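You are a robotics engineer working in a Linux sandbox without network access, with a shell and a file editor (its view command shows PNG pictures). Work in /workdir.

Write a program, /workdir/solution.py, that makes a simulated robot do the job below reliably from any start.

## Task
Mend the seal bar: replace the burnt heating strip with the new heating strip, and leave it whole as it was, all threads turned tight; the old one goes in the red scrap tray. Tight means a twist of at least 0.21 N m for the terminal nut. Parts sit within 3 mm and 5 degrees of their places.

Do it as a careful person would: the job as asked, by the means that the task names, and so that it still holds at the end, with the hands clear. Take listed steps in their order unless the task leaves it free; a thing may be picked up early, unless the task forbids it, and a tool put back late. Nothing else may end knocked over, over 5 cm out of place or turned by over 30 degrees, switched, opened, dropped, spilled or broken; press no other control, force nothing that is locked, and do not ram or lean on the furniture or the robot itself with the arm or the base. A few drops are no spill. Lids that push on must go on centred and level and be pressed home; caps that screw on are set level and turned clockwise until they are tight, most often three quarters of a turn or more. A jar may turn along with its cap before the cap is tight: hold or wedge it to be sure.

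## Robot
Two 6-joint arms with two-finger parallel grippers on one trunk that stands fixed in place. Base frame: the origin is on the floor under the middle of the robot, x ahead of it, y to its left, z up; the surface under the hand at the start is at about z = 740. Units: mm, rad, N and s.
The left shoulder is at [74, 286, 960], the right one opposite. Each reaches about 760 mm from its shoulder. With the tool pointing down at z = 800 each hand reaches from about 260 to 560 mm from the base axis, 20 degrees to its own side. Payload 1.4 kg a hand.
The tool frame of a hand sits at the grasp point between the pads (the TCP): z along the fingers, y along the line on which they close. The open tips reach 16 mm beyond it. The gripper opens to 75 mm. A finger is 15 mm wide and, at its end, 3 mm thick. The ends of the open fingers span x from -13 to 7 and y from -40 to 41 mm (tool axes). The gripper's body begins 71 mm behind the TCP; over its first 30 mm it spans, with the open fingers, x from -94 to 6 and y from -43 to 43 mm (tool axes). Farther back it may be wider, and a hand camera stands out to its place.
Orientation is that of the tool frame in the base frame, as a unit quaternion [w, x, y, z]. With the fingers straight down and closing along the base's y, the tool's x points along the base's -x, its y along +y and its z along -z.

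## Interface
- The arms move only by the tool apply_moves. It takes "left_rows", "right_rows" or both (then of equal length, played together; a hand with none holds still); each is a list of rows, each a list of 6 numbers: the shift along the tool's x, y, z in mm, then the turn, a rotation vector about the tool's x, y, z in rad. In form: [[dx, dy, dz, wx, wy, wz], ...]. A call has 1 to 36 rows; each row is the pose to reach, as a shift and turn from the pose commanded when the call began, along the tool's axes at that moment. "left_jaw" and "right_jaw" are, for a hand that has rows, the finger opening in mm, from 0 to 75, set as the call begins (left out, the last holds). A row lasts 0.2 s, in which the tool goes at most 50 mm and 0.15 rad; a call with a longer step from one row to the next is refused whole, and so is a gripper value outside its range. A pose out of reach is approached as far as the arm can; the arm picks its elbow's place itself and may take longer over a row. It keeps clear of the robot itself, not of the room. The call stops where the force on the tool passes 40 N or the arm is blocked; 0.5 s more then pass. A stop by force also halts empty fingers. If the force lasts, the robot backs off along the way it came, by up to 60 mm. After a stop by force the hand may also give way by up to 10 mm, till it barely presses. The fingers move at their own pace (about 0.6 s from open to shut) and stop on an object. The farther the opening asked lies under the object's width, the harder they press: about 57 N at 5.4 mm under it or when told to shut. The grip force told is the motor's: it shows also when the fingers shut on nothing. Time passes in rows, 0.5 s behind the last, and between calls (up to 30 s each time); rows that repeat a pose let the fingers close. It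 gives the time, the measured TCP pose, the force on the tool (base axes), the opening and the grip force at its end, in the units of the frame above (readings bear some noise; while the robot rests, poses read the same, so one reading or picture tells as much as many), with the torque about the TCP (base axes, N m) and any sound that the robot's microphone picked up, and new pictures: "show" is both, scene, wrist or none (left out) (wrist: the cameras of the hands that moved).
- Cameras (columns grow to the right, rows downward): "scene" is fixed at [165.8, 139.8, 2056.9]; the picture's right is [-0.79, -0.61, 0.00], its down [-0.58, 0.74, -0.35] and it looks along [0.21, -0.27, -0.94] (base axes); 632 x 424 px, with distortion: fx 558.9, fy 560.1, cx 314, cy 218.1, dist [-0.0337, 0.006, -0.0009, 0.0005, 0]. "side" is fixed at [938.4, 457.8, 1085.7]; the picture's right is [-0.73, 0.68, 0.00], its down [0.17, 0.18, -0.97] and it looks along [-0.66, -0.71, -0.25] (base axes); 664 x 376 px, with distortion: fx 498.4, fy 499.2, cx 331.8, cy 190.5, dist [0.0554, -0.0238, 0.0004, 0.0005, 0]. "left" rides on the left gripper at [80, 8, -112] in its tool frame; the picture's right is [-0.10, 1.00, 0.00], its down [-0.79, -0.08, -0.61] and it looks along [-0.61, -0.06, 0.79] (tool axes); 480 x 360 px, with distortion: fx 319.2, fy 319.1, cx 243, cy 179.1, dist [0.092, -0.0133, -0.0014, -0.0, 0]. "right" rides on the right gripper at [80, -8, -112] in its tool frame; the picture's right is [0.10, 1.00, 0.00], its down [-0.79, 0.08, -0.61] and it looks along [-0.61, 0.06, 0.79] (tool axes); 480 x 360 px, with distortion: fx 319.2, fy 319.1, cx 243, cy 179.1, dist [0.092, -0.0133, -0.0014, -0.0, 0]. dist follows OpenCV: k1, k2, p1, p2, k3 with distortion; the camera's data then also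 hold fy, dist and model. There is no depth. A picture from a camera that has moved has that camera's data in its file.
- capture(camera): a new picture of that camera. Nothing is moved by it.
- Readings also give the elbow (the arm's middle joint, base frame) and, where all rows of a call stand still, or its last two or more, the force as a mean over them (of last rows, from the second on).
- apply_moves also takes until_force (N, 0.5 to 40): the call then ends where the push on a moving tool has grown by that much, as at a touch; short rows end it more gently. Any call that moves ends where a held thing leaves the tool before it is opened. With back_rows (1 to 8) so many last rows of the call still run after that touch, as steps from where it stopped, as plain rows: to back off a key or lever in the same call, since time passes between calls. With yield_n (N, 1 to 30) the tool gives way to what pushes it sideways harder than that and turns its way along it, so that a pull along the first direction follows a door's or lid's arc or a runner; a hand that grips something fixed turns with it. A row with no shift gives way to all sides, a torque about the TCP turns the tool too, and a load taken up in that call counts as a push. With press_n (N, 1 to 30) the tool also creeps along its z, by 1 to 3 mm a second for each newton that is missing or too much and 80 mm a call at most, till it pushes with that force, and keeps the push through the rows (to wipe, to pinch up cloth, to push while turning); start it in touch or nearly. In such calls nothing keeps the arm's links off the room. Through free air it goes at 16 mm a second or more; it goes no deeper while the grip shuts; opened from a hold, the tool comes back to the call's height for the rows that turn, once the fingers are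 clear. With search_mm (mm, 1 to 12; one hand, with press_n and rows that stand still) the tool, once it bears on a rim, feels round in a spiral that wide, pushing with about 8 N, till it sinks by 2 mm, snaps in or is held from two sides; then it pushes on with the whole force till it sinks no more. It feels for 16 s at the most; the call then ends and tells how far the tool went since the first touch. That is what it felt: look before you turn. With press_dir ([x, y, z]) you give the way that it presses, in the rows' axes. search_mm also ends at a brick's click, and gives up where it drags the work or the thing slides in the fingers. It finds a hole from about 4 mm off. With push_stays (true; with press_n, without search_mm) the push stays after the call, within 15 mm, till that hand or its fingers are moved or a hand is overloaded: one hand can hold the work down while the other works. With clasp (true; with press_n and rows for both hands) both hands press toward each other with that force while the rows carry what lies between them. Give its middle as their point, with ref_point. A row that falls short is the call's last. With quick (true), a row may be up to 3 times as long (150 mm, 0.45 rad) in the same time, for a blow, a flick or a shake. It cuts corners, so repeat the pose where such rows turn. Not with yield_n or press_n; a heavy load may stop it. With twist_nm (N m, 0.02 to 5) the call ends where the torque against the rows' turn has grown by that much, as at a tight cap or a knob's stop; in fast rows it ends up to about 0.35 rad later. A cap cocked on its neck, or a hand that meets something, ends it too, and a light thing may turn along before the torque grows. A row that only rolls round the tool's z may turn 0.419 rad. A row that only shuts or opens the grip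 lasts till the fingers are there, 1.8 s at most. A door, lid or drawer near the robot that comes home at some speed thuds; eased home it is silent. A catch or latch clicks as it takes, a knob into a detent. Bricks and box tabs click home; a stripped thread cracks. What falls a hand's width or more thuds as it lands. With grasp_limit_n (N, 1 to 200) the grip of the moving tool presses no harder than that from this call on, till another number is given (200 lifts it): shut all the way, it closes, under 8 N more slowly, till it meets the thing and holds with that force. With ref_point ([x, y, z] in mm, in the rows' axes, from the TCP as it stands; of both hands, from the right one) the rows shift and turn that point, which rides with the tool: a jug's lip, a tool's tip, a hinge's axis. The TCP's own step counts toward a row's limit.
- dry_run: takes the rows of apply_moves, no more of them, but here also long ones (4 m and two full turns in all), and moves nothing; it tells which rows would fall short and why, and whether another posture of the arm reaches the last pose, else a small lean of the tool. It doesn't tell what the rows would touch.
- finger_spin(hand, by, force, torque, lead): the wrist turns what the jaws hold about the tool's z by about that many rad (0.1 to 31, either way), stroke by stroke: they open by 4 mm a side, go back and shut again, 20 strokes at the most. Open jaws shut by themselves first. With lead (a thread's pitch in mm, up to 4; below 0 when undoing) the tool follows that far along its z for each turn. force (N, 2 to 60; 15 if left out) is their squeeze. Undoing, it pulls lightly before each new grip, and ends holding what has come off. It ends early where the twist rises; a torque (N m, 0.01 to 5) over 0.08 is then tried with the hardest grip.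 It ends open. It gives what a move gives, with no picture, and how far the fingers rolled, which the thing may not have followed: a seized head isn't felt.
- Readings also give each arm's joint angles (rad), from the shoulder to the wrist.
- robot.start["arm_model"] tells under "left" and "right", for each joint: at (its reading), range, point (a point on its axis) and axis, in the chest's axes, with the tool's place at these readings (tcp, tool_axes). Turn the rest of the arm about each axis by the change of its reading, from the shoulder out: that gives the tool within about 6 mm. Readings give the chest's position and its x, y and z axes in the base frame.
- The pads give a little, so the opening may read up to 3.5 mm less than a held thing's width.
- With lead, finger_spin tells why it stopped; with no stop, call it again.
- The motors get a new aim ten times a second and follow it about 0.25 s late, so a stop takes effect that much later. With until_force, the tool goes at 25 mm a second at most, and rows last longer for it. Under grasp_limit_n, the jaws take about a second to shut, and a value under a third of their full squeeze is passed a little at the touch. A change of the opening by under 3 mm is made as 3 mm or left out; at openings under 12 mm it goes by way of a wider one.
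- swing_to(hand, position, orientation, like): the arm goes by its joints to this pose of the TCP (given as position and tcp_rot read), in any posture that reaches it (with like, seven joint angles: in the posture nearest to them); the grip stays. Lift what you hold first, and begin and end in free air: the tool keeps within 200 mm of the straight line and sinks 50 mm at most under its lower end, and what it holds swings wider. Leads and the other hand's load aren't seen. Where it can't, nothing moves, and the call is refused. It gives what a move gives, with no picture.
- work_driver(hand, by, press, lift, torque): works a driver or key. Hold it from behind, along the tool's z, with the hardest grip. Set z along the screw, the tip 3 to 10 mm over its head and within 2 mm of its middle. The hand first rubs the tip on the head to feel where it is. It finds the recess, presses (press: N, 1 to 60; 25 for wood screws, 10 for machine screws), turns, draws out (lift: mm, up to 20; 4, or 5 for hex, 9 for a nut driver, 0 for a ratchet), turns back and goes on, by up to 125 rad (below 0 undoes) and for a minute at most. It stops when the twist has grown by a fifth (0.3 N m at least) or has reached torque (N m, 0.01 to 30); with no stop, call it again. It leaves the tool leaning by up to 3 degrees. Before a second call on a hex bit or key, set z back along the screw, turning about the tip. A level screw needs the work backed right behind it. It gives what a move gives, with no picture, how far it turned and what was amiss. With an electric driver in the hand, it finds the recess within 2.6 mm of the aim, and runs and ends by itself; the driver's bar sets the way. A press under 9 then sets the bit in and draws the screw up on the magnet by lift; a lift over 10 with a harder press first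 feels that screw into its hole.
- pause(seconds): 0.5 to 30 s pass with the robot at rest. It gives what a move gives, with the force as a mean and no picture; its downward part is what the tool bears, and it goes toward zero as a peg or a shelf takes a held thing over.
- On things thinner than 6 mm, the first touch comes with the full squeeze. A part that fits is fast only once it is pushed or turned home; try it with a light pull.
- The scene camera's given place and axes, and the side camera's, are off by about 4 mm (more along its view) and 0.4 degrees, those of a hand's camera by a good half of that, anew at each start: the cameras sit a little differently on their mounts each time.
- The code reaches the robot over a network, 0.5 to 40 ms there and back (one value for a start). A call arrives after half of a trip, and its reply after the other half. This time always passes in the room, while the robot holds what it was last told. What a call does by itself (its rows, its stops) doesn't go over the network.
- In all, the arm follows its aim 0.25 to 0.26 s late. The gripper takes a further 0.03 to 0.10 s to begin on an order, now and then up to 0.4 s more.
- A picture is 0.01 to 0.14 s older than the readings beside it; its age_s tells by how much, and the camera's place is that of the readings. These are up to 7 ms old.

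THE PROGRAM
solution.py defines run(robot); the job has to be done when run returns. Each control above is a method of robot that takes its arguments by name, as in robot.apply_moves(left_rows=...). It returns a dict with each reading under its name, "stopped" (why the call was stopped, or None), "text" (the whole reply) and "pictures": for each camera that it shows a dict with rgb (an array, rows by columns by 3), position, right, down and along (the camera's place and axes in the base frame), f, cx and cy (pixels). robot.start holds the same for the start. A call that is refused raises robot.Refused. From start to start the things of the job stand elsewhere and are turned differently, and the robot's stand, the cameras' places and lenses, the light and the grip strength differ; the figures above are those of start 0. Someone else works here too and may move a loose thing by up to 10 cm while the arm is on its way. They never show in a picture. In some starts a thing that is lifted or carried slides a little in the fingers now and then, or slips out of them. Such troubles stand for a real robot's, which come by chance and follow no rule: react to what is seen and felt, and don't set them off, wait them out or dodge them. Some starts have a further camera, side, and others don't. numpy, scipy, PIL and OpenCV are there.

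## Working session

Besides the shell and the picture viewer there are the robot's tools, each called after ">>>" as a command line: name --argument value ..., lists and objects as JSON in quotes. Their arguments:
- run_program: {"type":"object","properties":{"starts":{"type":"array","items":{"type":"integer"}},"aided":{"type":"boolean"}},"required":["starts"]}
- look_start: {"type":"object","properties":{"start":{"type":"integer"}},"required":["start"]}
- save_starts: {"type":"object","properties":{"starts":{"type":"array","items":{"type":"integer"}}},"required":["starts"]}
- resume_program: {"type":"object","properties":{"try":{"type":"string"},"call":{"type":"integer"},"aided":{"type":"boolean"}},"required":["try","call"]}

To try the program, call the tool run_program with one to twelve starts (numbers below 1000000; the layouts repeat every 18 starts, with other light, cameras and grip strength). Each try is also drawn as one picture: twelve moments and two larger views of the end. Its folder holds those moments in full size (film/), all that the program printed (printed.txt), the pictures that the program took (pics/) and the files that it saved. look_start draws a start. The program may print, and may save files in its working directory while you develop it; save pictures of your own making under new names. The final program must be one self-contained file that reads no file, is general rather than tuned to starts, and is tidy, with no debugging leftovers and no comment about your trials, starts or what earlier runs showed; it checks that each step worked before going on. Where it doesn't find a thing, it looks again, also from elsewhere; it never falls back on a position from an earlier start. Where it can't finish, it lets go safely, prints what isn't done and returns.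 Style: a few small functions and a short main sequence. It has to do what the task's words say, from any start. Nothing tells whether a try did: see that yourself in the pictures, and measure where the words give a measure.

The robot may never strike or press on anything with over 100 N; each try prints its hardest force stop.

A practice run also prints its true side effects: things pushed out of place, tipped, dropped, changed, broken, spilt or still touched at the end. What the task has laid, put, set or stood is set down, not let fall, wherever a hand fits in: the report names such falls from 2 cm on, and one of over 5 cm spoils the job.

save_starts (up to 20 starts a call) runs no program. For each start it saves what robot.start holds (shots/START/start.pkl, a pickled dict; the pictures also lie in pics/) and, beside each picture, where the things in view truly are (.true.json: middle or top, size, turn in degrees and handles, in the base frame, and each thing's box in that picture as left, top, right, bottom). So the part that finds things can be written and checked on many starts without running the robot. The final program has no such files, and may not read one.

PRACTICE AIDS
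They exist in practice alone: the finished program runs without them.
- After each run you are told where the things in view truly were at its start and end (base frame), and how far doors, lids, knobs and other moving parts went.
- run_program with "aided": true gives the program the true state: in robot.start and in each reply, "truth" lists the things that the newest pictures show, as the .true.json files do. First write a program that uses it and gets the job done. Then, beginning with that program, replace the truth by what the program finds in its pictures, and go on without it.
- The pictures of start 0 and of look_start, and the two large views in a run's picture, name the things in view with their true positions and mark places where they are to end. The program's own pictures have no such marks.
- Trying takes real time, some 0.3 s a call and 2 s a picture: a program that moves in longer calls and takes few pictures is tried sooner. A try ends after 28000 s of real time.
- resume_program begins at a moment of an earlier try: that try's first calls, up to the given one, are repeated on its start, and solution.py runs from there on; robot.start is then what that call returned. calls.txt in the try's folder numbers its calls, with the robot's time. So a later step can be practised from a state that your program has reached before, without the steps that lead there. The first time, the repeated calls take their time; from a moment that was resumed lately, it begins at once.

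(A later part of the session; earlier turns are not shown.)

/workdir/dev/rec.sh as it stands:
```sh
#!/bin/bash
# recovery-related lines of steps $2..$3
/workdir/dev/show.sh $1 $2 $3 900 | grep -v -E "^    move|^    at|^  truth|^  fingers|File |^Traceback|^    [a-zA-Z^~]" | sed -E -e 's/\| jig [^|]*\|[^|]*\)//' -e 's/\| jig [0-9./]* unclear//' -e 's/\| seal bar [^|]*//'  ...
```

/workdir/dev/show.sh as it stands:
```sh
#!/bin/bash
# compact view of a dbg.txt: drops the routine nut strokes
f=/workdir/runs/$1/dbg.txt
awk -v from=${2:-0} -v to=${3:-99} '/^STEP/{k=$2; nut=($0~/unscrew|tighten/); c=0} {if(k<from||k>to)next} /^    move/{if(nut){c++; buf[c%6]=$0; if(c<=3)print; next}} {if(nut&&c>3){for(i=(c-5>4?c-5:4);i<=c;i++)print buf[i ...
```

>>> run_program --starts '[0,1,2,3,5,10,12,13]' --aided true

```text
start 0: the program ran to its end; ended at 1391 s after 507 calls; force stops 0; side effects: none; picture: runs/042_start0/film.png
truly, at the start (base frame, mm): new heating strip middle [526.0, -239.0, 756.0], turned -132.0 degrees; non-stick cover middle [439.0, -206.0, 775.0], turned -135.0 degrees; end clamp middle [546.0, -99.0, 787.0], turned -135.0 degrees; end clamp middle [333.0, -312.0, 787.0], turned 45.0 degrees; terminal nut middle [551.0, -94.0, 802.0], turned -135.0 degrees; terminal nut middle [327.0, -318.0, 802.0], turned -135.0 degrees; burnt heating strip middle [439.0, -206.0, 778.0], turned -135.0 degrees; scrap top [377.0, -72.0, 744.0], turned -139.0 degrees; red scrap tray middle [377.0, -72.0, 752.0], turned -139.0 degrees; seal bar middle [439.0, -206.0, 775.0], turned -135.0 degrees; strip rest middle [544.0, -256.0, 747.0], turned -132.0 degrees; leaflet middle [582.0, -495.0, 873.0], turned -142.0 degrees; figure six type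 block middle [81.0, -503.0, 761.0], turned -135.0 degrees; figure eight type block middle [128.0, -549.0, 761.0], turned -135.0 degrees; figure seven type block middle [175.0, -596.0, 761.0], turned -135.0 degrees
truly, at the end (base frame, mm): new heating strip middle [439.0, -206.0, 778.0], turned -135.0 degrees; non-stick cover middle [444.0, -202.0, 775.0], turned -134.0 degrees; end clamp middle [546.0, -99.0, 790.0], turned -135.0 degrees; end clamp middle [336.0, -513.0, 747.0], turned 135.0 degrees; terminal nut middle [604.0, -304.0, 748.0], turned 18.0 degrees; terminal nut middle [365.0, -393.0, 748.0], turned 170.0 degrees; burnt heating strip middle [379.0, -75.0, 746.0], turned -139.0 degrees; scrap top [379.0, -74.0, 744.0], turned -139.0 degrees; seal bar middle [439.0, -206.0, 775.0], turned -135.0 degrees; strip rest middle [544.0, -256.0, 747.0], turned -133.0 degrees; red scrap tray middle [379.0, -74.0, 752.0], turned -139.0 degrees; leaflet middle [582.0, -495.0, 873.0], turned -142.0 degrees
stopped in row 9 (right hand): the held thing left the tool; the commanded pose is now the measured one
stopped in row 12 (right hand): the held thing left the tool; the commanded pose is now the measured one
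stopped in row 12 (right hand): the held thing left the tool; the commanded pose is now the measured one
stopped in row 8 (right hand): the held thing left the tool; the commanded pose is now the measured one
dropped
the end clamp is not seen at its place
the end clamp is not seen at its place
dropped
dropped
dropped
dropped
dropped
neither arm can move the end clamp
neither arm can move the end clamp
neither arm can move the end clamp
neither arm can move the end clamp
neither arm can move the end clamp
neither arm can move the end clamp
FAILED Mishap('giving up after 6 attempts')

start 1: the program ran to its end; ended at 1741 s after 594 calls; force stops 0; side effects: none; picture: runs/042_start1/film.png
truly, at the start (base frame, mm): new heating strip middle [451.0, -179.0, 756.0], turned -130.0 degrees; non-stick cover middle [439.0, -64.0, 775.0], turned -135.0 degrees; end clamp middle [546.0, 42.0, 787.0], turned -135.0 degrees; end clamp middle [333.0, -171.0, 787.0], turned 45.0 degrees; terminal nut middle [551.0, 47.0, 802.0], turned -135.0 degrees; terminal nut middle [327.0, -176.0, 802.0], turned -135.0 degrees; scrap top [342.0, 28.0, 744.0], turned -135.0 degrees; red scrap tray middle [342.0, 28.0, 752.0], turned -135.0 degrees; seal bar middle [439.0, -64.0, 775.0], turned -135.0 degrees; strip rest middle [470.0, -195.0, 747.0], turned -130.0 degrees; figure six type block middle [81.0, -361.0, 761.0], turned -135.0 degrees; figure eight type block middle [128.0, -408.0, 761.0], turned -135.0 degrees; figure seven type block middle [175.0, -455.0, 761.0], turned -135.0 degrees; type tray middle [87.0, -402.0, 746.0], turned -135.0 degrees; leaflet middle [641.0, -307.0, 873.0], turned -131.0 degrees; figure two type block middle [93.0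, -443.0, 761.0], turned -135.0 degrees
truly, at the end (base frame, mm): new heating strip middle [439.0, -65.0, 778.0], turned -135.0 degrees; non-stick cover middle [439.0, -65.0, 775.0], turned -135.0 degrees; end clamp middle [545.0, 42.0, 787.0], turned -134.0 degrees; end clamp middle [325.0, -331.0, 747.0], turned -132.0 degrees; terminal nut middle [566.0, 142.0, 748.0], turned 173.0 degrees; terminal nut middle [296.0, -278.0, 748.0], turned -169.0 degrees; burnt heating strip middle [341.0, 27.0, 746.0], turned -136.0 degrees; scrap top [340.0, 29.0, 744.0], turned -136.0 degrees; figure eight type block middle [128.0, -408.0, 761.0], turned -135.0 degrees; figure seven type block middle [175.0, -455.0, 761.0], turned -135.0 degrees; figure six type block middle [81.0, -361.0, 761.0], turned -135.0 degrees; strip rest middle [470.0, -195.0, 747.0], turned -130.0 degrees; type tray middle [87.0, -402.0, 746.0], turned -135.0 degrees; figure two type block middle [93.0, -443.0, 761.0], turned -135.0 degrees; figure four type block middle [139.0, -490.0, 761.0], turned -135.0 degrees; seal bar middle [439.0, -64.0, 775.0], turned -135.0 degrees
dropped
the end clamp is not seen at its place
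stopped in row 6 (right hand): the held thing left the tool; the commanded pose is now the measured one
dropped
dropped
dropped
dropped
the cover does not go down
the cover lies the wrong way up
dropped
dropped
the end clamp is not seen at its place
the end clamp is not seen at its place
the end clamp is not seen at its place
the end clamp is not seen at its place
neither arm can move the end clamp
FAILED Mishap('giving up after 6 attempts')

start 2: the program ran to its end; ended at 1791 s after 656 calls; force stops 0; side effects: none; picture: runs/042_start2/film.png
truly, at the start (base frame, mm): new heating strip middle [434.0, -194.0, 756.0], turned -136.0 degrees; non-stick cover middle [368.0, -135.0, 775.0], turned -135.0 degrees; end clamp middle [475.0, -29.0, 787.0], turned -135.0 degrees; end clamp middle [262.0, -242.0, 787.0], turned 45.0 degrees; terminal nut middle [480.0, -23.0, 802.0], turned -135.0 degrees; terminal nut middle [257.0, -247.0, 802.0], turned -135.0 degrees; scrap top [300.0, -38.0, 744.0], turned -140.0 degrees; seal bar middle [368.0, -135.0, 775.0], turned -135.0 degrees; red scrap tray middle [300.0, -38.0, 752.0], turned -140.0 degrees; strip rest middle [452.0, -212.0, 747.0], turned -136.0 degrees; leaflet middle [638.0, -306.0, 873.0], turned -145.0 degrees
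truly, at the end (base frame, mm): new heating strip middle [368.0, -136.0, 778.0], turned -135.0 degrees; non-stick cover middle [368.0, -136.0, 775.0], turned -135.0 degrees; end clamp middle [475.0, -29.0, 787.0], turned -136.0 degrees; end clamp middle [261.0, -242.0, 787.0], turned 44.0 degrees; terminal nut middle [480.0, -24.0, 802.0], turned 136.0 degrees; terminal nut middle [256.0, -247.0, 802.0], turned -168.0 degrees; burnt heating strip middle [300.0, -41.0, 746.0], turned -140.0 degrees; scrap top [299.0, -38.0, 744.0], turned -140.0 degrees; figure eight type block middle [57.0, -479.0, 761.0], turned -135.0 degrees; figure seven type block middle [104.0, -525.0, 761.0], turned -135.0 degrees; figure two type block middle [22.0, -514.0, 761.0], turned -135.0 degrees; figure four type block middle [68.0, -561.0, 761.0], turned -135.0 degrees; slash type block middle [-25.0, -467.0, 761.0], turned -135.0 degrees; type tray middle [16.0, -473.0, 746.0], turned -135.0 degrees; frame nut middle [-155.0, -460.0, 748.0], turned 45.0 degrees; type holder middle [-169.0, -658.0, 761.0], turned -135.0 degrees
dropped
dropped
dropped
dropped
dropped
dropped
dropped
dropped
dropped

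start 3: the program ran to its end; ended at 1126 s after 494 calls; force stops 0; side effects: sb cover is still touched; picture: runs/042_start3/film.png
truly, at the start (base frame, mm): new heating strip middle [423.0, -275.0, 756.0], turned -139.0 degrees; non-stick cover middle [368.0, -206.0, 775.0], turned -135.0 degrees; end clamp middle [475.0, -99.0, 787.0], turned -135.0 degrees; end clamp middle [262.0, -312.0, 787.0], turned 45.0 degrees; terminal nut middle [480.0, -94.0, 802.0], turned -135.0 degrees; terminal nut middle [257.0, -318.0, 802.0], turned -135.0 degrees; scrap top [294.0, -117.0, 744.0], turned -142.0 degrees; seal bar middle [368.0, -206.0, 775.0], turned -135.0 degrees; red scrap tray middle [294.0, -117.0, 752.0], turned -142.0 degrees; strip rest middle [440.0, -294.0, 747.0], turned -139.0 degrees; leaflet middle [584.0, -421.0, 873.0], turned -137.0 degrees; figure six type block middle [10.0, -503.0, 761.0], turned -135.0 degrees; figure eight type block middle [57.0, -549.0, 761.0], turned -135.0 degrees; figure seven type block middle [104.0, -596.0, 761.0], turned -135.0 degrees
truly, at the end (base frame, mm): new heating strip middle [369.0, -207.0, 778.0], turned -135.0 degrees; non-stick cover middle [378.0, -199.0, 788.0], turned -134.0 degrees; end clamp middle [568.0, -99.0, 747.0], turned -159.0 degrees; end clamp middle [281.0, -523.0, 747.0], turned -67.0 degrees; terminal nut middle [515.0, -16.0, 748.0], turned 175.0 degrees; terminal nut middle [278.0, -461.0, 748.0], turned 133.0 degrees; burnt heating strip middle [294.0, -120.0, 746.0], turned -143.0 degrees; scrap top [294.0, -118.0, 744.0], turned -142.0 degrees; seal bar middle [369.0, -206.0, 775.0], turned -135.0 degrees; strip rest middle [439.0, -294.0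, 747.0], turned -139.0 degrees; red scrap tray middle [294.0, -118.0, 752.0], turned -142.0 degrees; leaflet middle [604.0, -434.0, 873.0], turned -133.0 degrees; figure seven type block middle [104.0, -596.0, 761.0], turned -135.0 degrees; type tray middle [16.0, -544.0, 746.0], turned -135.0 degrees; figure four type block middle [68.0, -631.0, 761.0], turned -135.0 degrees; slash type block middle [-72.0, -491.0, 761.0], turned -135.0 degrees
dropped
dropped
dropped
dropped
dropped
the cover lies the wrong way up
the cover does not go on
the cover does not go on
the cover does not go on
the cover does not go down
FAILED Mishap('giving up after 6 attempts')

start 5: the program ran to its end; ended at 2115 s after 746 calls; force stops 0; side effects: none; picture: runs/042_start5/film.png
truly, at the start (base frame, mm): new heating strip middle [436.0, 104.0, 756.0], turned -92.0 degrees; non-stick cover middle [356.0, 115.0, 775.0], turned -90.0 degrees; end clamp middle [356.0, 265.0, 787.0], turned -90.0 degrees; end clamp middle [356.0, -35.0, 787.0], turned 90.0 degrees; terminal nut middle [356.0, 273.0, 802.0], turned -90.0 degrees; terminal nut middle [356.0, -43.0, 802.0], turned -90.0 degrees; scrap top [238.0, -4.0, 744.0], turned -79.0 degrees; red scrap tray middle [238.0, -4.0, 752.0], turned -79.0 degrees; seal bar middle [356.0, 115.0, 775.0], turned -90.0 degrees; strip rest middle [461.0, 104.0, 747.0], turned -92.0 degrees; dash type block middle [247.0, -348.0, 761.0], turned -90.0 degrees; figure six type block middle [313.0, -348.0, 761.0], turned -90.0 degrees; figure eight type block middle [379.0, -348.0, 761.0], turned -90.0 degrees; leaflet middle [659.0, 156.0, 873.0], turned -89.0 degrees; type tray middle [346.0, -373.0, 746.0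], turned -90.0 degrees; figure seven type block middle [445.0, -348.0, 761.0], turned -90.0 degrees
truly, at the end (base frame, mm): new heating strip middle [357.0, 116.0, 778.0], turned -90.0 degrees; non-stick cover middle [357.0, 114.0, 775.0], turned -90.0 degrees; end clamp middle [357.0, 266.0, 787.0], turned -89.0 degrees; end clamp middle [355.0, -35.0, 787.0], turned 90.0 degrees; terminal nut middle [357.0, 274.0, 802.0], turned -138.0 degrees; terminal nut middle [356.0, -42.0, 802.0], turned -79.0 degrees; burnt heating strip middle [236.0, -3.0, 746.0], turned -80.0 degrees; scrap top [234.0, -5.0, 744.0], turned -81.0 degrees; frame nut middle [216.0, -485.0, 748.0], turned 90.0 degrees; slash type block middle [247.0, -398.0, 761.0], turned -90.0 degrees; dash type block middle [247.0, -348.0, 761.0], turned -90.0 degrees; seal bar middle [356.0, 116.0, 775.0], turned -90.0 degrees; slash type block middle [313.0, -398.0, 761.0], turned -90.0 degrees; figure six type block middle [313.0, -348.0, 761.0], turned -90.0 degrees; type tray middle [346.0, -373.0, 746.0], turned -90.0 degrees; type holder middle [346.0, -635.0, 761.0], turned -90.0 degrees
dropped
the end clamp is not seen at its place
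dropped
dropped
dropped
dropped
dropped
dropped
dropped
the clamp has turned under the nut
dropped

start 10: the program ran to its end; ended at 1790 s after 639 calls; force stops 0; side effects: none; picture: runs/042_start10/film.png
truly, at the start (base frame, mm): new heating strip middle [484.0, 61.0, 756.0], turned -90.0 degrees; non-stick cover middle [406.0, -35.0, 775.0], turned -90.0 degrees; end clamp middle [406.0, 115.0, 787.0], turned -90.0 degrees; end clamp middle [406.0, -185.0, 787.0], turned 90.0 degrees; terminal nut middle [406.0, 123.0, 802.0], turned -90.0 degrees; terminal nut middle [406.0, -193.0, 802.0], turned -90.0 degrees; scrap top [296.0, -76.0, 744.0], turned -90.0 degrees; red scrap tray middle [296.0, -76.0, 752.0], turned -90.0 degrees; seal bar middle [406.0, -35.0, 775.0], turned -90.0 degrees; strip rest middle [509.0, 61.0, 747.0], turned -90.0 degrees; leaflet middle [721.0, -132.0, 873.0], turned -95.0 degrees; dash type block middle [297.0, -498.0, 761.0], turned -90.0 degrees; figure six type block middle [363.0, -498.0, 761.0], turned -90.0 degrees; figure eight type block middle [429.0, -498.0, 761.0], turned -90.0 degrees
truly, at the end (base frame, mm): new heating strip middle [406.0, -34.0, 778.0], turned -90.0 degrees; non-stick cover middle [406.0, -33.0, 775.0], turned -90.0 degrees; end clamp middle [406.0, 116.0, 787.0], turned -89.0 degrees; end clamp middle [406.0, -186.0, 787.0], turned 89.0 degrees; terminal nut middle [407.0, 124.0, 802.0], turned -156.0 degrees; terminal nut middle [406.0, -192.0, 802.0], turned -140.0 degrees; burnt heating strip middle [296.0, -75.0, 746.0], turned -90.0 degrees; scrap top [295.0, -76.0, 744.0], turned -90.0 degrees; dash type block middle [297.0, -498.0, 761.0],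 turned -90.0 degrees; slash type block middle [297.0, -548.0, 761.0], turned -90.0 degrees; frame nut middle [266.0, -635.0, 748.0], turned 90.0 degrees; figure six type block middle [363.0, -498.0, 761.0], turned -90.0 degrees; slash type block middle [363.0, -548.0, 761.0], turned -90.0 degrees; type tray middle [396.0, -523.0, 746.0], turned -90.0 degrees; figure eight type block middle [429.0, -498.0, 761.0], turned -90.0 degrees; figure two type block middle [429.0, -548.0, 761.0], turned -90.0 degrees
dropped
dropped
dropped
dropped
dropped
dropped
dropped
dropped
the terminal nut is not seen at its place
dropped

start 12: the program ran to its end; ended at 1205 s after 439 calls; force stops 0; side effects: none; picture: runs/042_start12/film.png
truly, at the start (base frame, mm): new heating strip middle [603.0, 47.0, 756.0], turned -78.0 degrees; non-stick cover middle [506.0, -35.0, 775.0], turned -90.0 degrees; end clamp middle [506.0, 116.0, 787.0], turned -90.0 degrees; end clamp middle [506.0, -185.0, 787.0], turned 90.0 degrees; terminal nut middle [506.0, 123.0, 802.0], turned -90.0 degrees; terminal nut middle [506.0, -193.0, 802.0], turned -90.0 degrees; burnt heating strip middle [506.0, -35.0, 778.0], turned -90.0 degrees; scrap top [370.0, -81.0, 744.0], turned -90.0 degrees; red scrap tray middle [370.0, -81.0, 752.0], turned -90.0 degrees; seal bar middle [506.0, -35.0, 775.0], turned -90.0 degrees; strip rest middle [628.0, 52.0, 747.0], turned -78.0 degrees; dash type block middle [397.0, -498.0, 761.0], turned -90.0 degrees; figure six type block middle [463.0, -498.0, 761.0], turned -90.0 degrees
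truly, at the end (base frame, mm): new heating strip middle [505.0, -35.0, 778.0], turned -90.0 degrees; non-stick cover middle [505.0, -35.0, 775.0], turned -90.0 degrees; end clamp middle [401.0, 176.0, 747.0], turned 157.0 degrees; end clamp middle [506.0, -186.0, 787.0], turned 90.0 degrees; terminal nut middle [496.0, 204.0, 748.0], turned -126.0 degrees; terminal nut middle [499.0, -276.0, 748.0], turned -130.0 degrees; burnt heating strip middle [372.0, -85.0, 746.0], turned -90.0 degrees; scrap top [372.0, -83.0, 744.0], turned -89.0 degrees; seal bar middle [506.0, -35.0, 775.0], turned -90.0 degrees; red scrap tray middle [372.0, -83.0, 752.0], turned -89.0 degrees; strip rest middle [628.0, 52.0, 747.0], turned -78.0 degrees; figure eight type block middle [529.0, -498.0, 761.0], turned -90.0 degrees; figure six type block middle [463.0, -498.0, 761.0], turned -90.0 degrees; figure seven type block middle [595.0, -498.0, 761.0], turned -90.0 degrees; dash type block middle [397.0, -498.0, 761.0], turned -90.0 degrees; type tray middle [496.0, -523.0, 746.0], turned -90.0 degrees
dropped
the end clamp is not seen at its place
the end clamp is not seen at its place
dropped
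dropped
dropped
dropped
dropped
neither arm can move the end clamp
neither arm can move the end clamp
neither arm can move the end clamp
neither arm can move the end clamp
neither arm can move the end clamp
neither arm can move the end clamp
FAILED Mishap('giving up after 6 attempts')

start 13: the program ran to its end; ended at 1989 s after 710 calls; force stops 0; side effects: none; picture: runs/042_start13/film.png
truly, at the start (base frame, mm): new heating strip middle [494.0, -194.0, 756.0], turned -137.0 degrees; non-stick cover middle [439.0, -135.0, 775.0], turned -135.0 degrees; end clamp middle [546.0, -29.0, 787.0], turned -135.0 degrees; end clamp middle [333.0, -242.0, 787.0], turned 45.0 degrees; terminal nut middle [551.0, -23.0, 802.0], turned -135.0 degrees; terminal nut middle [327.0, -247.0, 802.0], turned -135.0 degrees; burnt heating strip middle [439.0, -135.0, 778.0], turned -135.0 degrees; scrap top [316.0, -110.0, 744.0], turned -131.0 degrees; red scrap tray middle [316.0, -110.0, 752.0], turned -131.0 degrees; seal bar middle [439.0, -135.0, 775.0], turned -135.0 degrees; strip rest middle [511.0, -213.0, 747.0], turned -137.0 degrees; figure eight type block middle [128.0, -479.0, 761.0], turned -135.0 degrees; leaflet middle [601.0, -418.0, 873.0], turned -125.0 degrees; figure seven type block middle [175.0, -525.0, 761.0], turned -135.0 degrees; type tray middle [87.0, -473.0, 746.0], turned -135.0 degrees; slash type block middle [46.0, -467.0, 761.0], turned -135.0 degrees
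truly, at the end (base frame, mm): new heating strip middle [439.0, -135.0, 778.0], turned -135.0 degrees; non-stick cover middle [439.0, -134.0, 775.0], turned -135.0 degrees; end clamp middle [546.0, -29.0, 787.0], turned -135.0 degrees; end clamp middle [333.0, -242.0, 787.0], turned 45.0 degrees; terminal nut middle [551.0, -24.0, 802.0], turned 136.0 degrees; terminal nut middle [327.0, -247.0, 802.0], turned -169.0 degrees; burnt heating strip middle [318.0, -109.0, 746.0], turned -131.0 degrees; scrap top [316.0, -110.0, 744.0], turned -131.0 degrees; figure two type block middle [93.0, -514.0, 761.0], turned -135.0 degrees; slash type block middle [46.0, -467.0, 761.0], turned -135.0 degrees; figure eight type block middle [128.0, -479.0, 761.0], turned -135.0 degrees; figure four type block middle [139.0, -561.0, 761.0], turned -135.0 degrees; type tray middle [87.0, -473.0, 746.0], turned -135.0 degrees; figure seven type block middle [175.0, -525.0, 761.0], turned -135.0 degrees; frame nut middle [-84.0, -460.0, 748.0], turned 45.0 degrees; type holder middle [-98.0, -658.0, 761.0], turned -135.0 degrees
dropped
the end clamp is not seen at its place
dropped
dropped
dropped
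dropped
dropped
dropped
dropped
dropped
the clamp has turned under the nut
```

```bash
cd /workdir; ls runs | grep ^042; ls -la runs/042_start0/*.pkl | tail -3; for r in runs/042_*; do awk -v r=$r '/^STEP/{k=$2} /DROP/{print r,k,$0}' $r/dbg.txt; done | sed -E -e 's/\.0([],)])/\1/g' -e "s/'[a-z -]{9}', //g" -e 's/ +/ /g' -e 's/, /,/g' -e 's/runs.042_start//' -e 's/DROP //' -e 's/ at \[[^]]* ([0-9.]+) *\]/ \1/' -e 's/,\(\[-?[0-9]+,-[456][0-9]+,748\],(45|90),0\)//' | sort -k2,2n | cut -c1-100
```

```text
042_start0
042_start1
042_start10
042_start12
042_start13
042_start2
042_start3
042_start5
-rw-r--r-- 1 agent agent 47828676 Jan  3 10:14 runs/042_start0/ck_501.pkl
-rw-r--r-- 1 agent agent  1722250 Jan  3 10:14 runs/042_start0/fits.pkl
-rw-r--r-- 1 agent agent 72637257 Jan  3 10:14 runs/042_start0/log.pkl
0 6 end clamp 817.4 -> [([419,-422,747],156,0),([466,-402,747],-14,180)]
1 6 end clamp 809.1 -> [([621,-68,747],-157,0),([344,-153,790],61,0)]
10 6 end clamp 820.3 -> [([405,116,787],-90,0),([485,-243,747],0,0)]
12 6 end clamp 830.8 -> [([428,119,747],-90,180),([451,-306,747],0,0)]
13 6 end clamp 808.2 -> [([503,98,747],-135,0),([334,-242,801],40,14)]
2 6 end clamp 809.4 -> [([589,-128,747],-157,0),([263,-241,803],45,26)]
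3 6 end clamp 809.8 -> [([568,-99,747],-159,0),([265,-310,801],45,53)]
5 6 end clamp 829.5 -> [([350,268,789],-144,7),([513,84,747],158,0)]
0 7 cover 798.3 -> [([436,-208,775],-135,0)]
1 7 cover 795.2 -> [([436,-67,775],-135,0)]
10 7 cover 811.7 -> [([407,-34,775],-90,0)]
12 7 cover 794.6 -> [([506,-36,775],-90,0)]
13 7 cover 796.1 -> [([438,-137,775],-135,0)]
2 7 cover 811.1 -> [([367,-135,775],-135,0)]
3 7 cover 795.8 -> [([367,-207,775],-135,0)]
5 7 cover 804.8 -> [([355,112,775],-90,0)]
0 8 burnt strip 815.6 -> [([439,-206,778],-135,0)]
1 8 burnt strip 806.5 -> [([438,-65,778],-135,0)]
10 8 burnt strip 818. -> [([410,-35,793],-92,12)]
12 8 burnt strip 811.9 -> [([505,-35,778],-90,0)]
13 8 burnt strip 808.3 -> [([440,-135,778],-135,0)]
2 8 burnt strip 812. -> [([368,-135,778],-135,0)]
3 8 burnt strip 803.7 -> [([369,-206,778],-135,0)]
5 8 burnt strip 813.7 -> [([355,114,778],-90,0)]
0 9 new strip 793.3 -> [([526,-243,756],-132,0)]
1 9 new strip 783.2 -> [([449,-180,756],-130,0)]
10 9 new strip 793.6 -> [([482,62,756],-90,0)]
12 9 new strip 792.6 -> [([602,48,756],-78,0)]
13 9 new strip 794.2 -> [([492,-195,756],-137,0)]
2 9 new strip 799.9 -> [([433,-195,756],-136,0)]
3 9 new strip 800.9 -> [([422,-276,756],-139,0)]
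5 9 new strip 783.2 -> [([435,101,756],-92,0)]
0 10 cover 792.4 -> [([550,-268,762],-134,0)]
1 10 cover 787.5 -> [([492,-220,762],-128,0)]
10 10 cover 798. -> [([530,62,762],-91,0)]
12 10 cover 763.7 -> [([651,-363,748],133,0)]
13 10 cover 798.1 -> [([525,-228,762],-138,0)]
2 10 cover 782.8 -> [([468,-230,762],-139,0)]
3 10 cover 792.7 -> []
5 10 cover 780.8 -> [([471,98,762],-96,0)]
0 11 end clamp 784.9 -> [([424,-425,747],156,0),([336,-513,747],135,0)]
1 11 end clamp 789. -> [([624,-65,747],-154,0),([363,-366,747],-22,0)]
10 11 end clamp 783.8 -> [([339,175,747],-23,0),([486,-251,747],5,0)]
12 11 end clamp 774.6 -> [([401,176,747],157,0),([448,-307,747],0,0)]
13 11 end clamp 784.5 -> [([505,97,747],-135,0),([393,-376,747],-22,0)]
2 11 end clamp 767.6 -> [([591,-129,747],-155,0),([299,-430,747],-45,0)]
5 11 end clamp 766.2 -> [([404,351,747],23,0),([516,92,747],151,0)]
1 12 end clamp 786.5 -> [([545,42,787],-134,0),([376,-335,753],-15,90)]
10 12 end clamp 782.2 -> [([338,176,747],-24,0),([407,-186,787],90,0)]
13 12 end clamp 783.8 -> [([547,-29,787],-135,0),([390,-384,747],-17,0)]
2 12 end clamp 788.7 -> [([475,-29,787],-135,0),([302,-431,747],-45,0)]
5 12 end clamp 778.2 -> [([400,355,747],25,0),([355,-37,787],90,0)]
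10 13 terminal nut 773.8 -> [([391,207,748],-129,0),([421,-273,748],-171,0)]
13 13 terminal nut 780.7 -> [([504,40,748],151,0),([326,-346,748],178,0)]
2 13 terminal nut 764.4 -> [([529,53,748],177,0),([294,-367,748],134,0)]
5 13 terminal nut 779.7 -> [([338,349,748],-109,0),([389,-167,748],-138,180)]
10 15 terminal nut 770. -> [([386,207,748],-128,0),([405,-192,802],-140,0)]
13 15 terminal nut 770.2 -> [([551,-24,802],136,0),([330,-347,748],178,0)]
2 15 terminal nut 777.5 -> [([479,-23,802],136,0),([324,-427,748],-90,180)]
5 15 terminal nut 782.9 -> [([338,348,748],-109,0),([355,-43,802],-80,0)]
```

```bash
cd /workdir; cat > dev/rec2.sh <<'E'
#!/bin/bash
/workdir/dev/rec.sh $1 $2 $3 900 | grep -v -E "^ look|^ plan|^ !!" | sed -E -e 's/\| (terminal|end clamp|cover|new strip|burnt str) ([0-9.]+) [^[]*\[/\2 [/' -e 's/; the commanded pose is now the measured one//' | cut -c1-${4:-220}
E
chmod +x dev/rec2.sh; dev/rec2.sh 042_start0 2 6 | head -60; dev/rec.sh 042_start0 10 12 200 | head -40
```

```text
STEP 2 lay it aside n=141 t=0
STEP 3 unscrew a nut n=157 t=0
 face right lean 0 19
STEP 4 lay it aside n=204 t=0
STEP 5 take off a clamp n=220 t=0
STEP 6 take off a clamp n=237 t=0
 DROP end clamp at [ 325. -325.6 817.4] -> [([419,-422,747],156,0),([466,-402,747],-14,180)]
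 MISHAP 249 dropped take
 MISHAP 253 the end clamp is not seen at its place pin<look<approach
 changes 256 end clamp 0.80 [ 450. -403.] -15 | 0.57 [ 480. -409.] 171 | 0.50 [ 426. -421.] 35 | 0.48 [ 336. -334.] -123
 pin 261 57s 0.80 [ 454.8 -404.4 754. ] yaw -14 [ 0 0 -100] {(0,0,1): 0.51,(0,1,0): 0.31,(0,-1,0): 0.34,(0,0,-1): 0.59,(1,0,0): 0.27} [([419,-422,747],156,0),([466,-402,747],-14,180)]
 pin 264 42s 0.80 [ 455.1 -404.6 754. ] yaw -14 [ 0 0 -100] {(0,0,1): 0.54,(0,1,0): 0.32,(0,-1,0): 0.3,(0,0,-1): 0.65,(1,0,0): 0.27} [([419,-422,747],156,0),([466,-402,747],-14,180)]
 tumble right lean 48 -> -30 to [ 270.8 -462. 768.3] yaw -68 [-37 90 -21]
 MISHAP 283 the end clamp is not seen at its place pin<examine<let_go<put<tumble
 pin 283 25s 0.17 [ 266.1 -450.5 753. ] yaw 112 [ 38 -92 0] {(0,0,1): 0.15,(0,1,0): 0.09,(0,-1,0): 0.16,(0,0,-1): 0.04,(1,0,0): 0.17} [([419,-422,747],156,0),([292,-496,747],113,0)]
 changes 286 end clamp 0.86 [ 282. -493.] -65 | 0.61 [ 300. -517.] 135 | 0.52 [ 192. -586.] -58 | 0.43 [ 270. -523.] 42
 pin 289 41s 0.91 [ 290.9 -507.5 740. ] yaw 113 [ 0 0 100] {(0,0,1): 0.91,(0,1,0): 0.5,(0,-1,0): 0.51,(0,0,-1): 0.78,(1,0,0): 0.31} [([419,-422,747],156,0),([292,-496,747],113,0)]
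 pin 291 31s 0.90 [ 290.6 -507.9 740. ] yaw 113 [ 0 0 100] {(0,0,1): 0.9,(0,1,0): 0.51,(0,-1,0): 0.49,(0,0,-1): 0.78,(1,0,0): 0.41} [([419,-422,747],156,0),([292,-496,747],113,0)]
STEP 10 put the cover back n=415 t=0
 plan 0.4s right lean 0 grip [-121.2 0. 18.7] to [ 435. -212.9 767. ] 45
 look 417 | cover 0.90 -1.2 -0.6 -0.0 -0.1°
 look 419 | cover 0.86 0.1 -0.5 -0.0 -0.1°
 DROP cover at [ 555.8 -282.5 792.4] -> [([550,-268,762],-134,0)]
 MISHAP 426 dropped take
 changes 430 cover 0.87 [ 546. -277.] 46 | 0.80 [ 567. -253.] 46 | 0.79 [ 522. -298.] 46 | 0.72 [ 504. -322.] 48
 pin 433 13s | cover 0.82 1.5 1.9 -2.8 0.7° pitch 0.5 [ 547.5 -275.1 751.2] yaw 46 [ 2 -3 100] astray {(0,0,1): 0.82,(0,1,0): 0.55,(0,-1,0): 0.55,(0,0,-1): 0.57} [([550,-268,762],-134,0)]
 pin 435 16s | cover 0.68 -8.3 -1.2 13.2 -0.8° pitch -4.1 [ 539.3 -276.6 767.2] yaw 45 [-16 25 95] astray {(0,0,1): 0.66,(0,1,0): 0.44,(0,-1,0): 0.57,(0,0,-1): 0.61} [([550,-268,762],-134,0)]
 plan 0.5s right lean 0 grip [-121.2 0. 18.7] to [ 434.3 -212.9 767. ] 45
 look 437 | cover 0.81 3.0 -0.5 0.4 0.6° pitch -1.0
 look 439 | cover 0.81 2.9 2.1 -4.2 0.8° pitch 2.9
 look 443 | load 0.63/0.62(0.1 -0.1 0.3|-0.2 0.1 0.9)
 look 445 | load 0.61/0.67(0.2 0.3 -0.1|-0.1 -0.1 0.1) at [-145.6 1.3 94.2] far [142.3 7.6 102.5]
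 look 447 | load 0.68(0.1 -0.3 0.4|-0.1 0.1 0.9) at [-145.1 1.6 53.1] far [142.8 -1.8 58.7]
 held 452 | load 0.63/0.79(-1.5 0.0 5.5|-0.1 0.1 0)
 look 453 | cover 0.55 0.5 -0.5 0.0 0.3°
 look 456 | cover 0.82 0.4 1.3 0.0 0.2°
 far end 0.82 [ 0.3 -0.2 -1.1]
STEP 11 put a clamp back n=459 t=0
 plan 0.2s right lean 30 grip [ 7.6 -0. 17.7] to [ 546.4 -101.1 780. ] -135
 look 461 | end clamp 0.87 -0.2 1.1 0.0 -1.7°
 look 463 | end clamp 0.77 1.1 -0.7 0.0 -0.3°
 DROP end clamp at [ 421.4 -432.3 784.9] -> [([424,-425,747],156,0),([336,-513,747],135,0)]
 MISHAP 470 dropped take
 changes 474 end clamp 0.91 [ 423. -430.] 157 | 0.64 [ 393. -424.] -8 | 0.49 [ 192. -586.] -51 | 0.46 [ 411. -400.] -87
 pin 477 23s | end clamp 0.84 2.7 -7.2 0.0 -30.4° [ 426.1 -433.9 740. ] yaw 156 [ 0 0 100] {(0,0,1): 0.85,(0,1,0): 0.36,(0,-1,0): 0.35,(0,0,-1): 0.71,(1,0,0): 0.25} [([424,-425,747],156,0),([336,-513,
 pin 480 23s | end clamp 0.83 0.1 0.7 0.0 -0.4° [ 426.2 -433.2 740. ] yaw 156 [ 0 0 100] {(0,0,1): 0.84,(0,1,0): 0.34,(0,-1,0): 0.34,(0,0,-1): 0.75,(1,0,0): 0.26} [([424,-425,747],156,0),([336,-513,74
 plan 0.3s right lean 30 grip [ 7.6 -0. 17.7] to [ 546.4 -101.7 780. ] -135
 look 483 | end clamp 0.91 -1.0 -1.8 0.0 -0.4°
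 look 485 | end clamp 0.80 0.8 0.4 0.0 0.1°
 look 489 | load 0.88(0.0 0.1 0.2|0.0 0.2 0)
 look 491 | load 0.70(0.0 0.1 -0.0|-0.0 -0.1 -0) at [160.2 0.2 98.2]
 look 493 | load 0.86(0.0 0.1 0.2|0.0 0.1 -0) at [156.4 0.4 73.2]
 held 498 | load 0.64/0.63(0.3 0.1 0.1|0.0 -0.1 -0)
 look 501 | end clamp 0.78 1.9 1.2 0.0 19.5°
STEP 12 put a clamp back n=501 t=0
 MISHAP 501 neither arm can move the end clamp plan
 MISHAP 502 neither arm can move the end clamp plan
 MISHAP 504 neither arm can move the end clamp plan
```

```bash
cd /workdir; sed -n '/^STEP 1 /,/^STEP 2 /p' runs/042_start0/dbg.txt | cut -c1-170 | awk 'NR<=22' ; echo ...;  sed -n '/^STEP 1 /,/^STEP 2 /p' runs/042_start0/dbg.txt | grep -E -A1 "!!|face" | cut -c1-150; grep -c "held thing" runs/041_*/dbg.txt runs/042_*/dbg.txt; grep -m1 face runs/041_start0/dbg.txt runs/038_start0/dbg.txt
```

```text
STEP 1 unscrew a nut n=3 t=0
  fingers 0.93 (-0.6 1.0 -1.7|-0.0 -0.0 -0.0)
  look 6  | jig 0.70/0.71/0.78 arm(-7.3 -3.5 1.8|0.0 0.1 3.1) | seal bar 0.70 -0.8 0.8 0.0 0.2°
  look 8  | jig 0.76/0.71 arm(0.3 -3.6 -4.9|-0.1 0.2 -0.1) | seal bar 0.74 -0.3 1.3 0.0 0.3° | terminal  0.86 0.1 0.3 -0.9 0.0°
  look 10  | jig 0.62/0.70/0.72 arm(-1.9 0.5 -2.0|-0.6 -0.2 -0.3) | seal bar 0.57 0.3 -0.1 0.0 -0.0° | terminal  0.87 0.3 0.9 -1.7 0.0°
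  look 12  | jig 0.83/0.72 arm(-0.3 -0.7 -0.6|-0.1 0.2 0.0) | seal bar 0.72 0.1 0.2 0.0 0.0° | terminal  0.86 0.5 -1.5 -0.8 0.0°
  look 14  | jig 0.84/0.77 arm(-0.4 -0.2 -0.3|-0.0 -0.1 -0.1) | seal bar 0.62 0.5 0.0 0.0 0.1° | terminal  0.83 -0.1 -0.2 -1.5 -0.0°
    move 15 r (-1.8 -1.7 -4.8|-0.3 0.4 -0.1) F [-0.4  1.   1. ] M 0.00 jaw 45.1
  face right lean 30 19
    move 16 r (-1.0 1.1 -4.7|0.4 0.6 0.1) F [ 1.7  0.6 -2.3] M -0.08 jaw 26.8
    move 17 r (-1.6 -0.7 -2.5|-0.3 0.2 0.0) F [-9.  -5.4 -0.9] M 0.02 jaw 39.8
    move 18 r (-1.1 2.0 -2.4|0.8 0.6 -0.0) F [-11.4  -1.7  -0.5] M -0.05 jaw 26.4
    move 19 r (-1.9 0.2 -1.8|-0.3 0.4 0.0) F [-7.2 -3.6 -0.2] M 0.02 jaw 40.3
    move 20 r (-1.1 0.8 -1.8|0.4 0.3 -0.4) F [-6.6 -1.3 -0.5] M -0.05 jaw 26.6
    move 21 r (-2.4 -0.3 -2.4|-0.5 0.4 0.2) F [-6.  -3.2 -0.1] M 0.05 jaw 39.6
    move 22 r (-0.8 0.7 -2.7|0.3 0.4 -0.2) F [-7.8 -0.9 -0.8] M -0.04 jaw 26.6
    move 23 r (-2.0 -0.2 -2.0|-0.3 0.3 0.3) F [2.8 1.1 0.3] M 0.02 jaw 39.6
    move 24 r (-0.9 0.8 -2.7|0.4 0.3 0.0) F [-2.6  1.2  2.2] M -0.03 jaw 26.4
    move 25 r (-2.6 -0.2 -1.9|-0.5 0.5 -0.1) F [-8.3 -5.5  0.2] M 0.05 jaw 40.3
    move 26 r (-1.1 0.7 -3.1|0.4 0.4 -0.4) F [-8.3 -2.  -0.3] M -0.04 jaw 26.8
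    move 27 r (-2.1 0.4 -1.9|-0.2 0.2 0.3) F [ 1.9  0.9 -0.1] M 0.03 jaw 39.8
    move 28 r (-1.3 1.0 -2.6|0.4 0.6 0.3) F [-7.5 -0.6 -0.1] M -0.07 jaw 26.2
...
  face right lean 30 19
    move 16 r (-1.0 1.1 -4.7|0.4 0.6 0.1) F [ 1.7  0.6 -2.3] M -0.08 jaw 26.8
--
  !! 50 stopped in row 9 (right hand): the held thing left the tool []
  MISHAP 50 stopped in row 9 (right hand): the held thing left the tool; the commanded pose is now the measured one move<stroke<unscrew
--
  face right lean 38 19
    move 62 r (-0.2 -0.5 -1.6|0.0 -0.3 -0.1) F [-8.  -1.3 -0.5] M -0.05 jaw 26.2
--
  !! 64 stopped in row 12 (right hand): the held thing left the tool []
  MISHAP 64 stopped in row 12 (right hand): the held thing left the tool; the commanded pose is now the measured one move<stroke<unscrew
--
  face right lean 38 19
    move 79 r (-0.9 0.4 -3.0|0.1 1.3 -1.8) F [-9.3 -0.3 -0.4] M -0.68 jaw 26.2
--
  !! 81 stopped in row 12 (right hand): the held thing left the tool []
  MISHAP 81 stopped in row 12 (right hand): the held thing left the tool; the commanded pose is now the measured one move<stroke<unscrew
--
  face right lean 38 19
  !! 93 stopped in row 8 (right hand): the held thing left the tool []
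  MISHAP 93 stopped in row 8 (right hand): the held thing left the tool; the commanded pose is now the measured one move<stroke<unscrew
--
  face right lean 45 19
    move 105 r (-0.4 0.5 -0.3|0.2 0.1 0.3) F [-8.6 -1.   1.5] M -0.02 jaw 26.2
runs/041_start0/dbg.txt:0
runs/041_start1/dbg.txt:0
runs/041_start10/dbg.txt:0
runs/041_start114/dbg.txt:0
runs/041_start12/dbg.txt:4
runs/041_start2/dbg.txt:0
runs/041_start3/dbg.txt:0
runs/041_start5/dbg.txt:0
runs/042_start0/dbg.txt:8
runs/042_start1/dbg.txt:2
runs/042_start10/dbg.txt:0
runs/042_start12/dbg.txt:0
runs/042_start13/dbg.txt:0
runs/042_start2/dbg.txt:0
runs/042_start3/dbg.txt:0
runs/042_start5/dbg.txt:0
runs/041_start0/dbg.txt:  face right lean 38 19
runs/038_start0/dbg.txt:  face right lean 30 19
```

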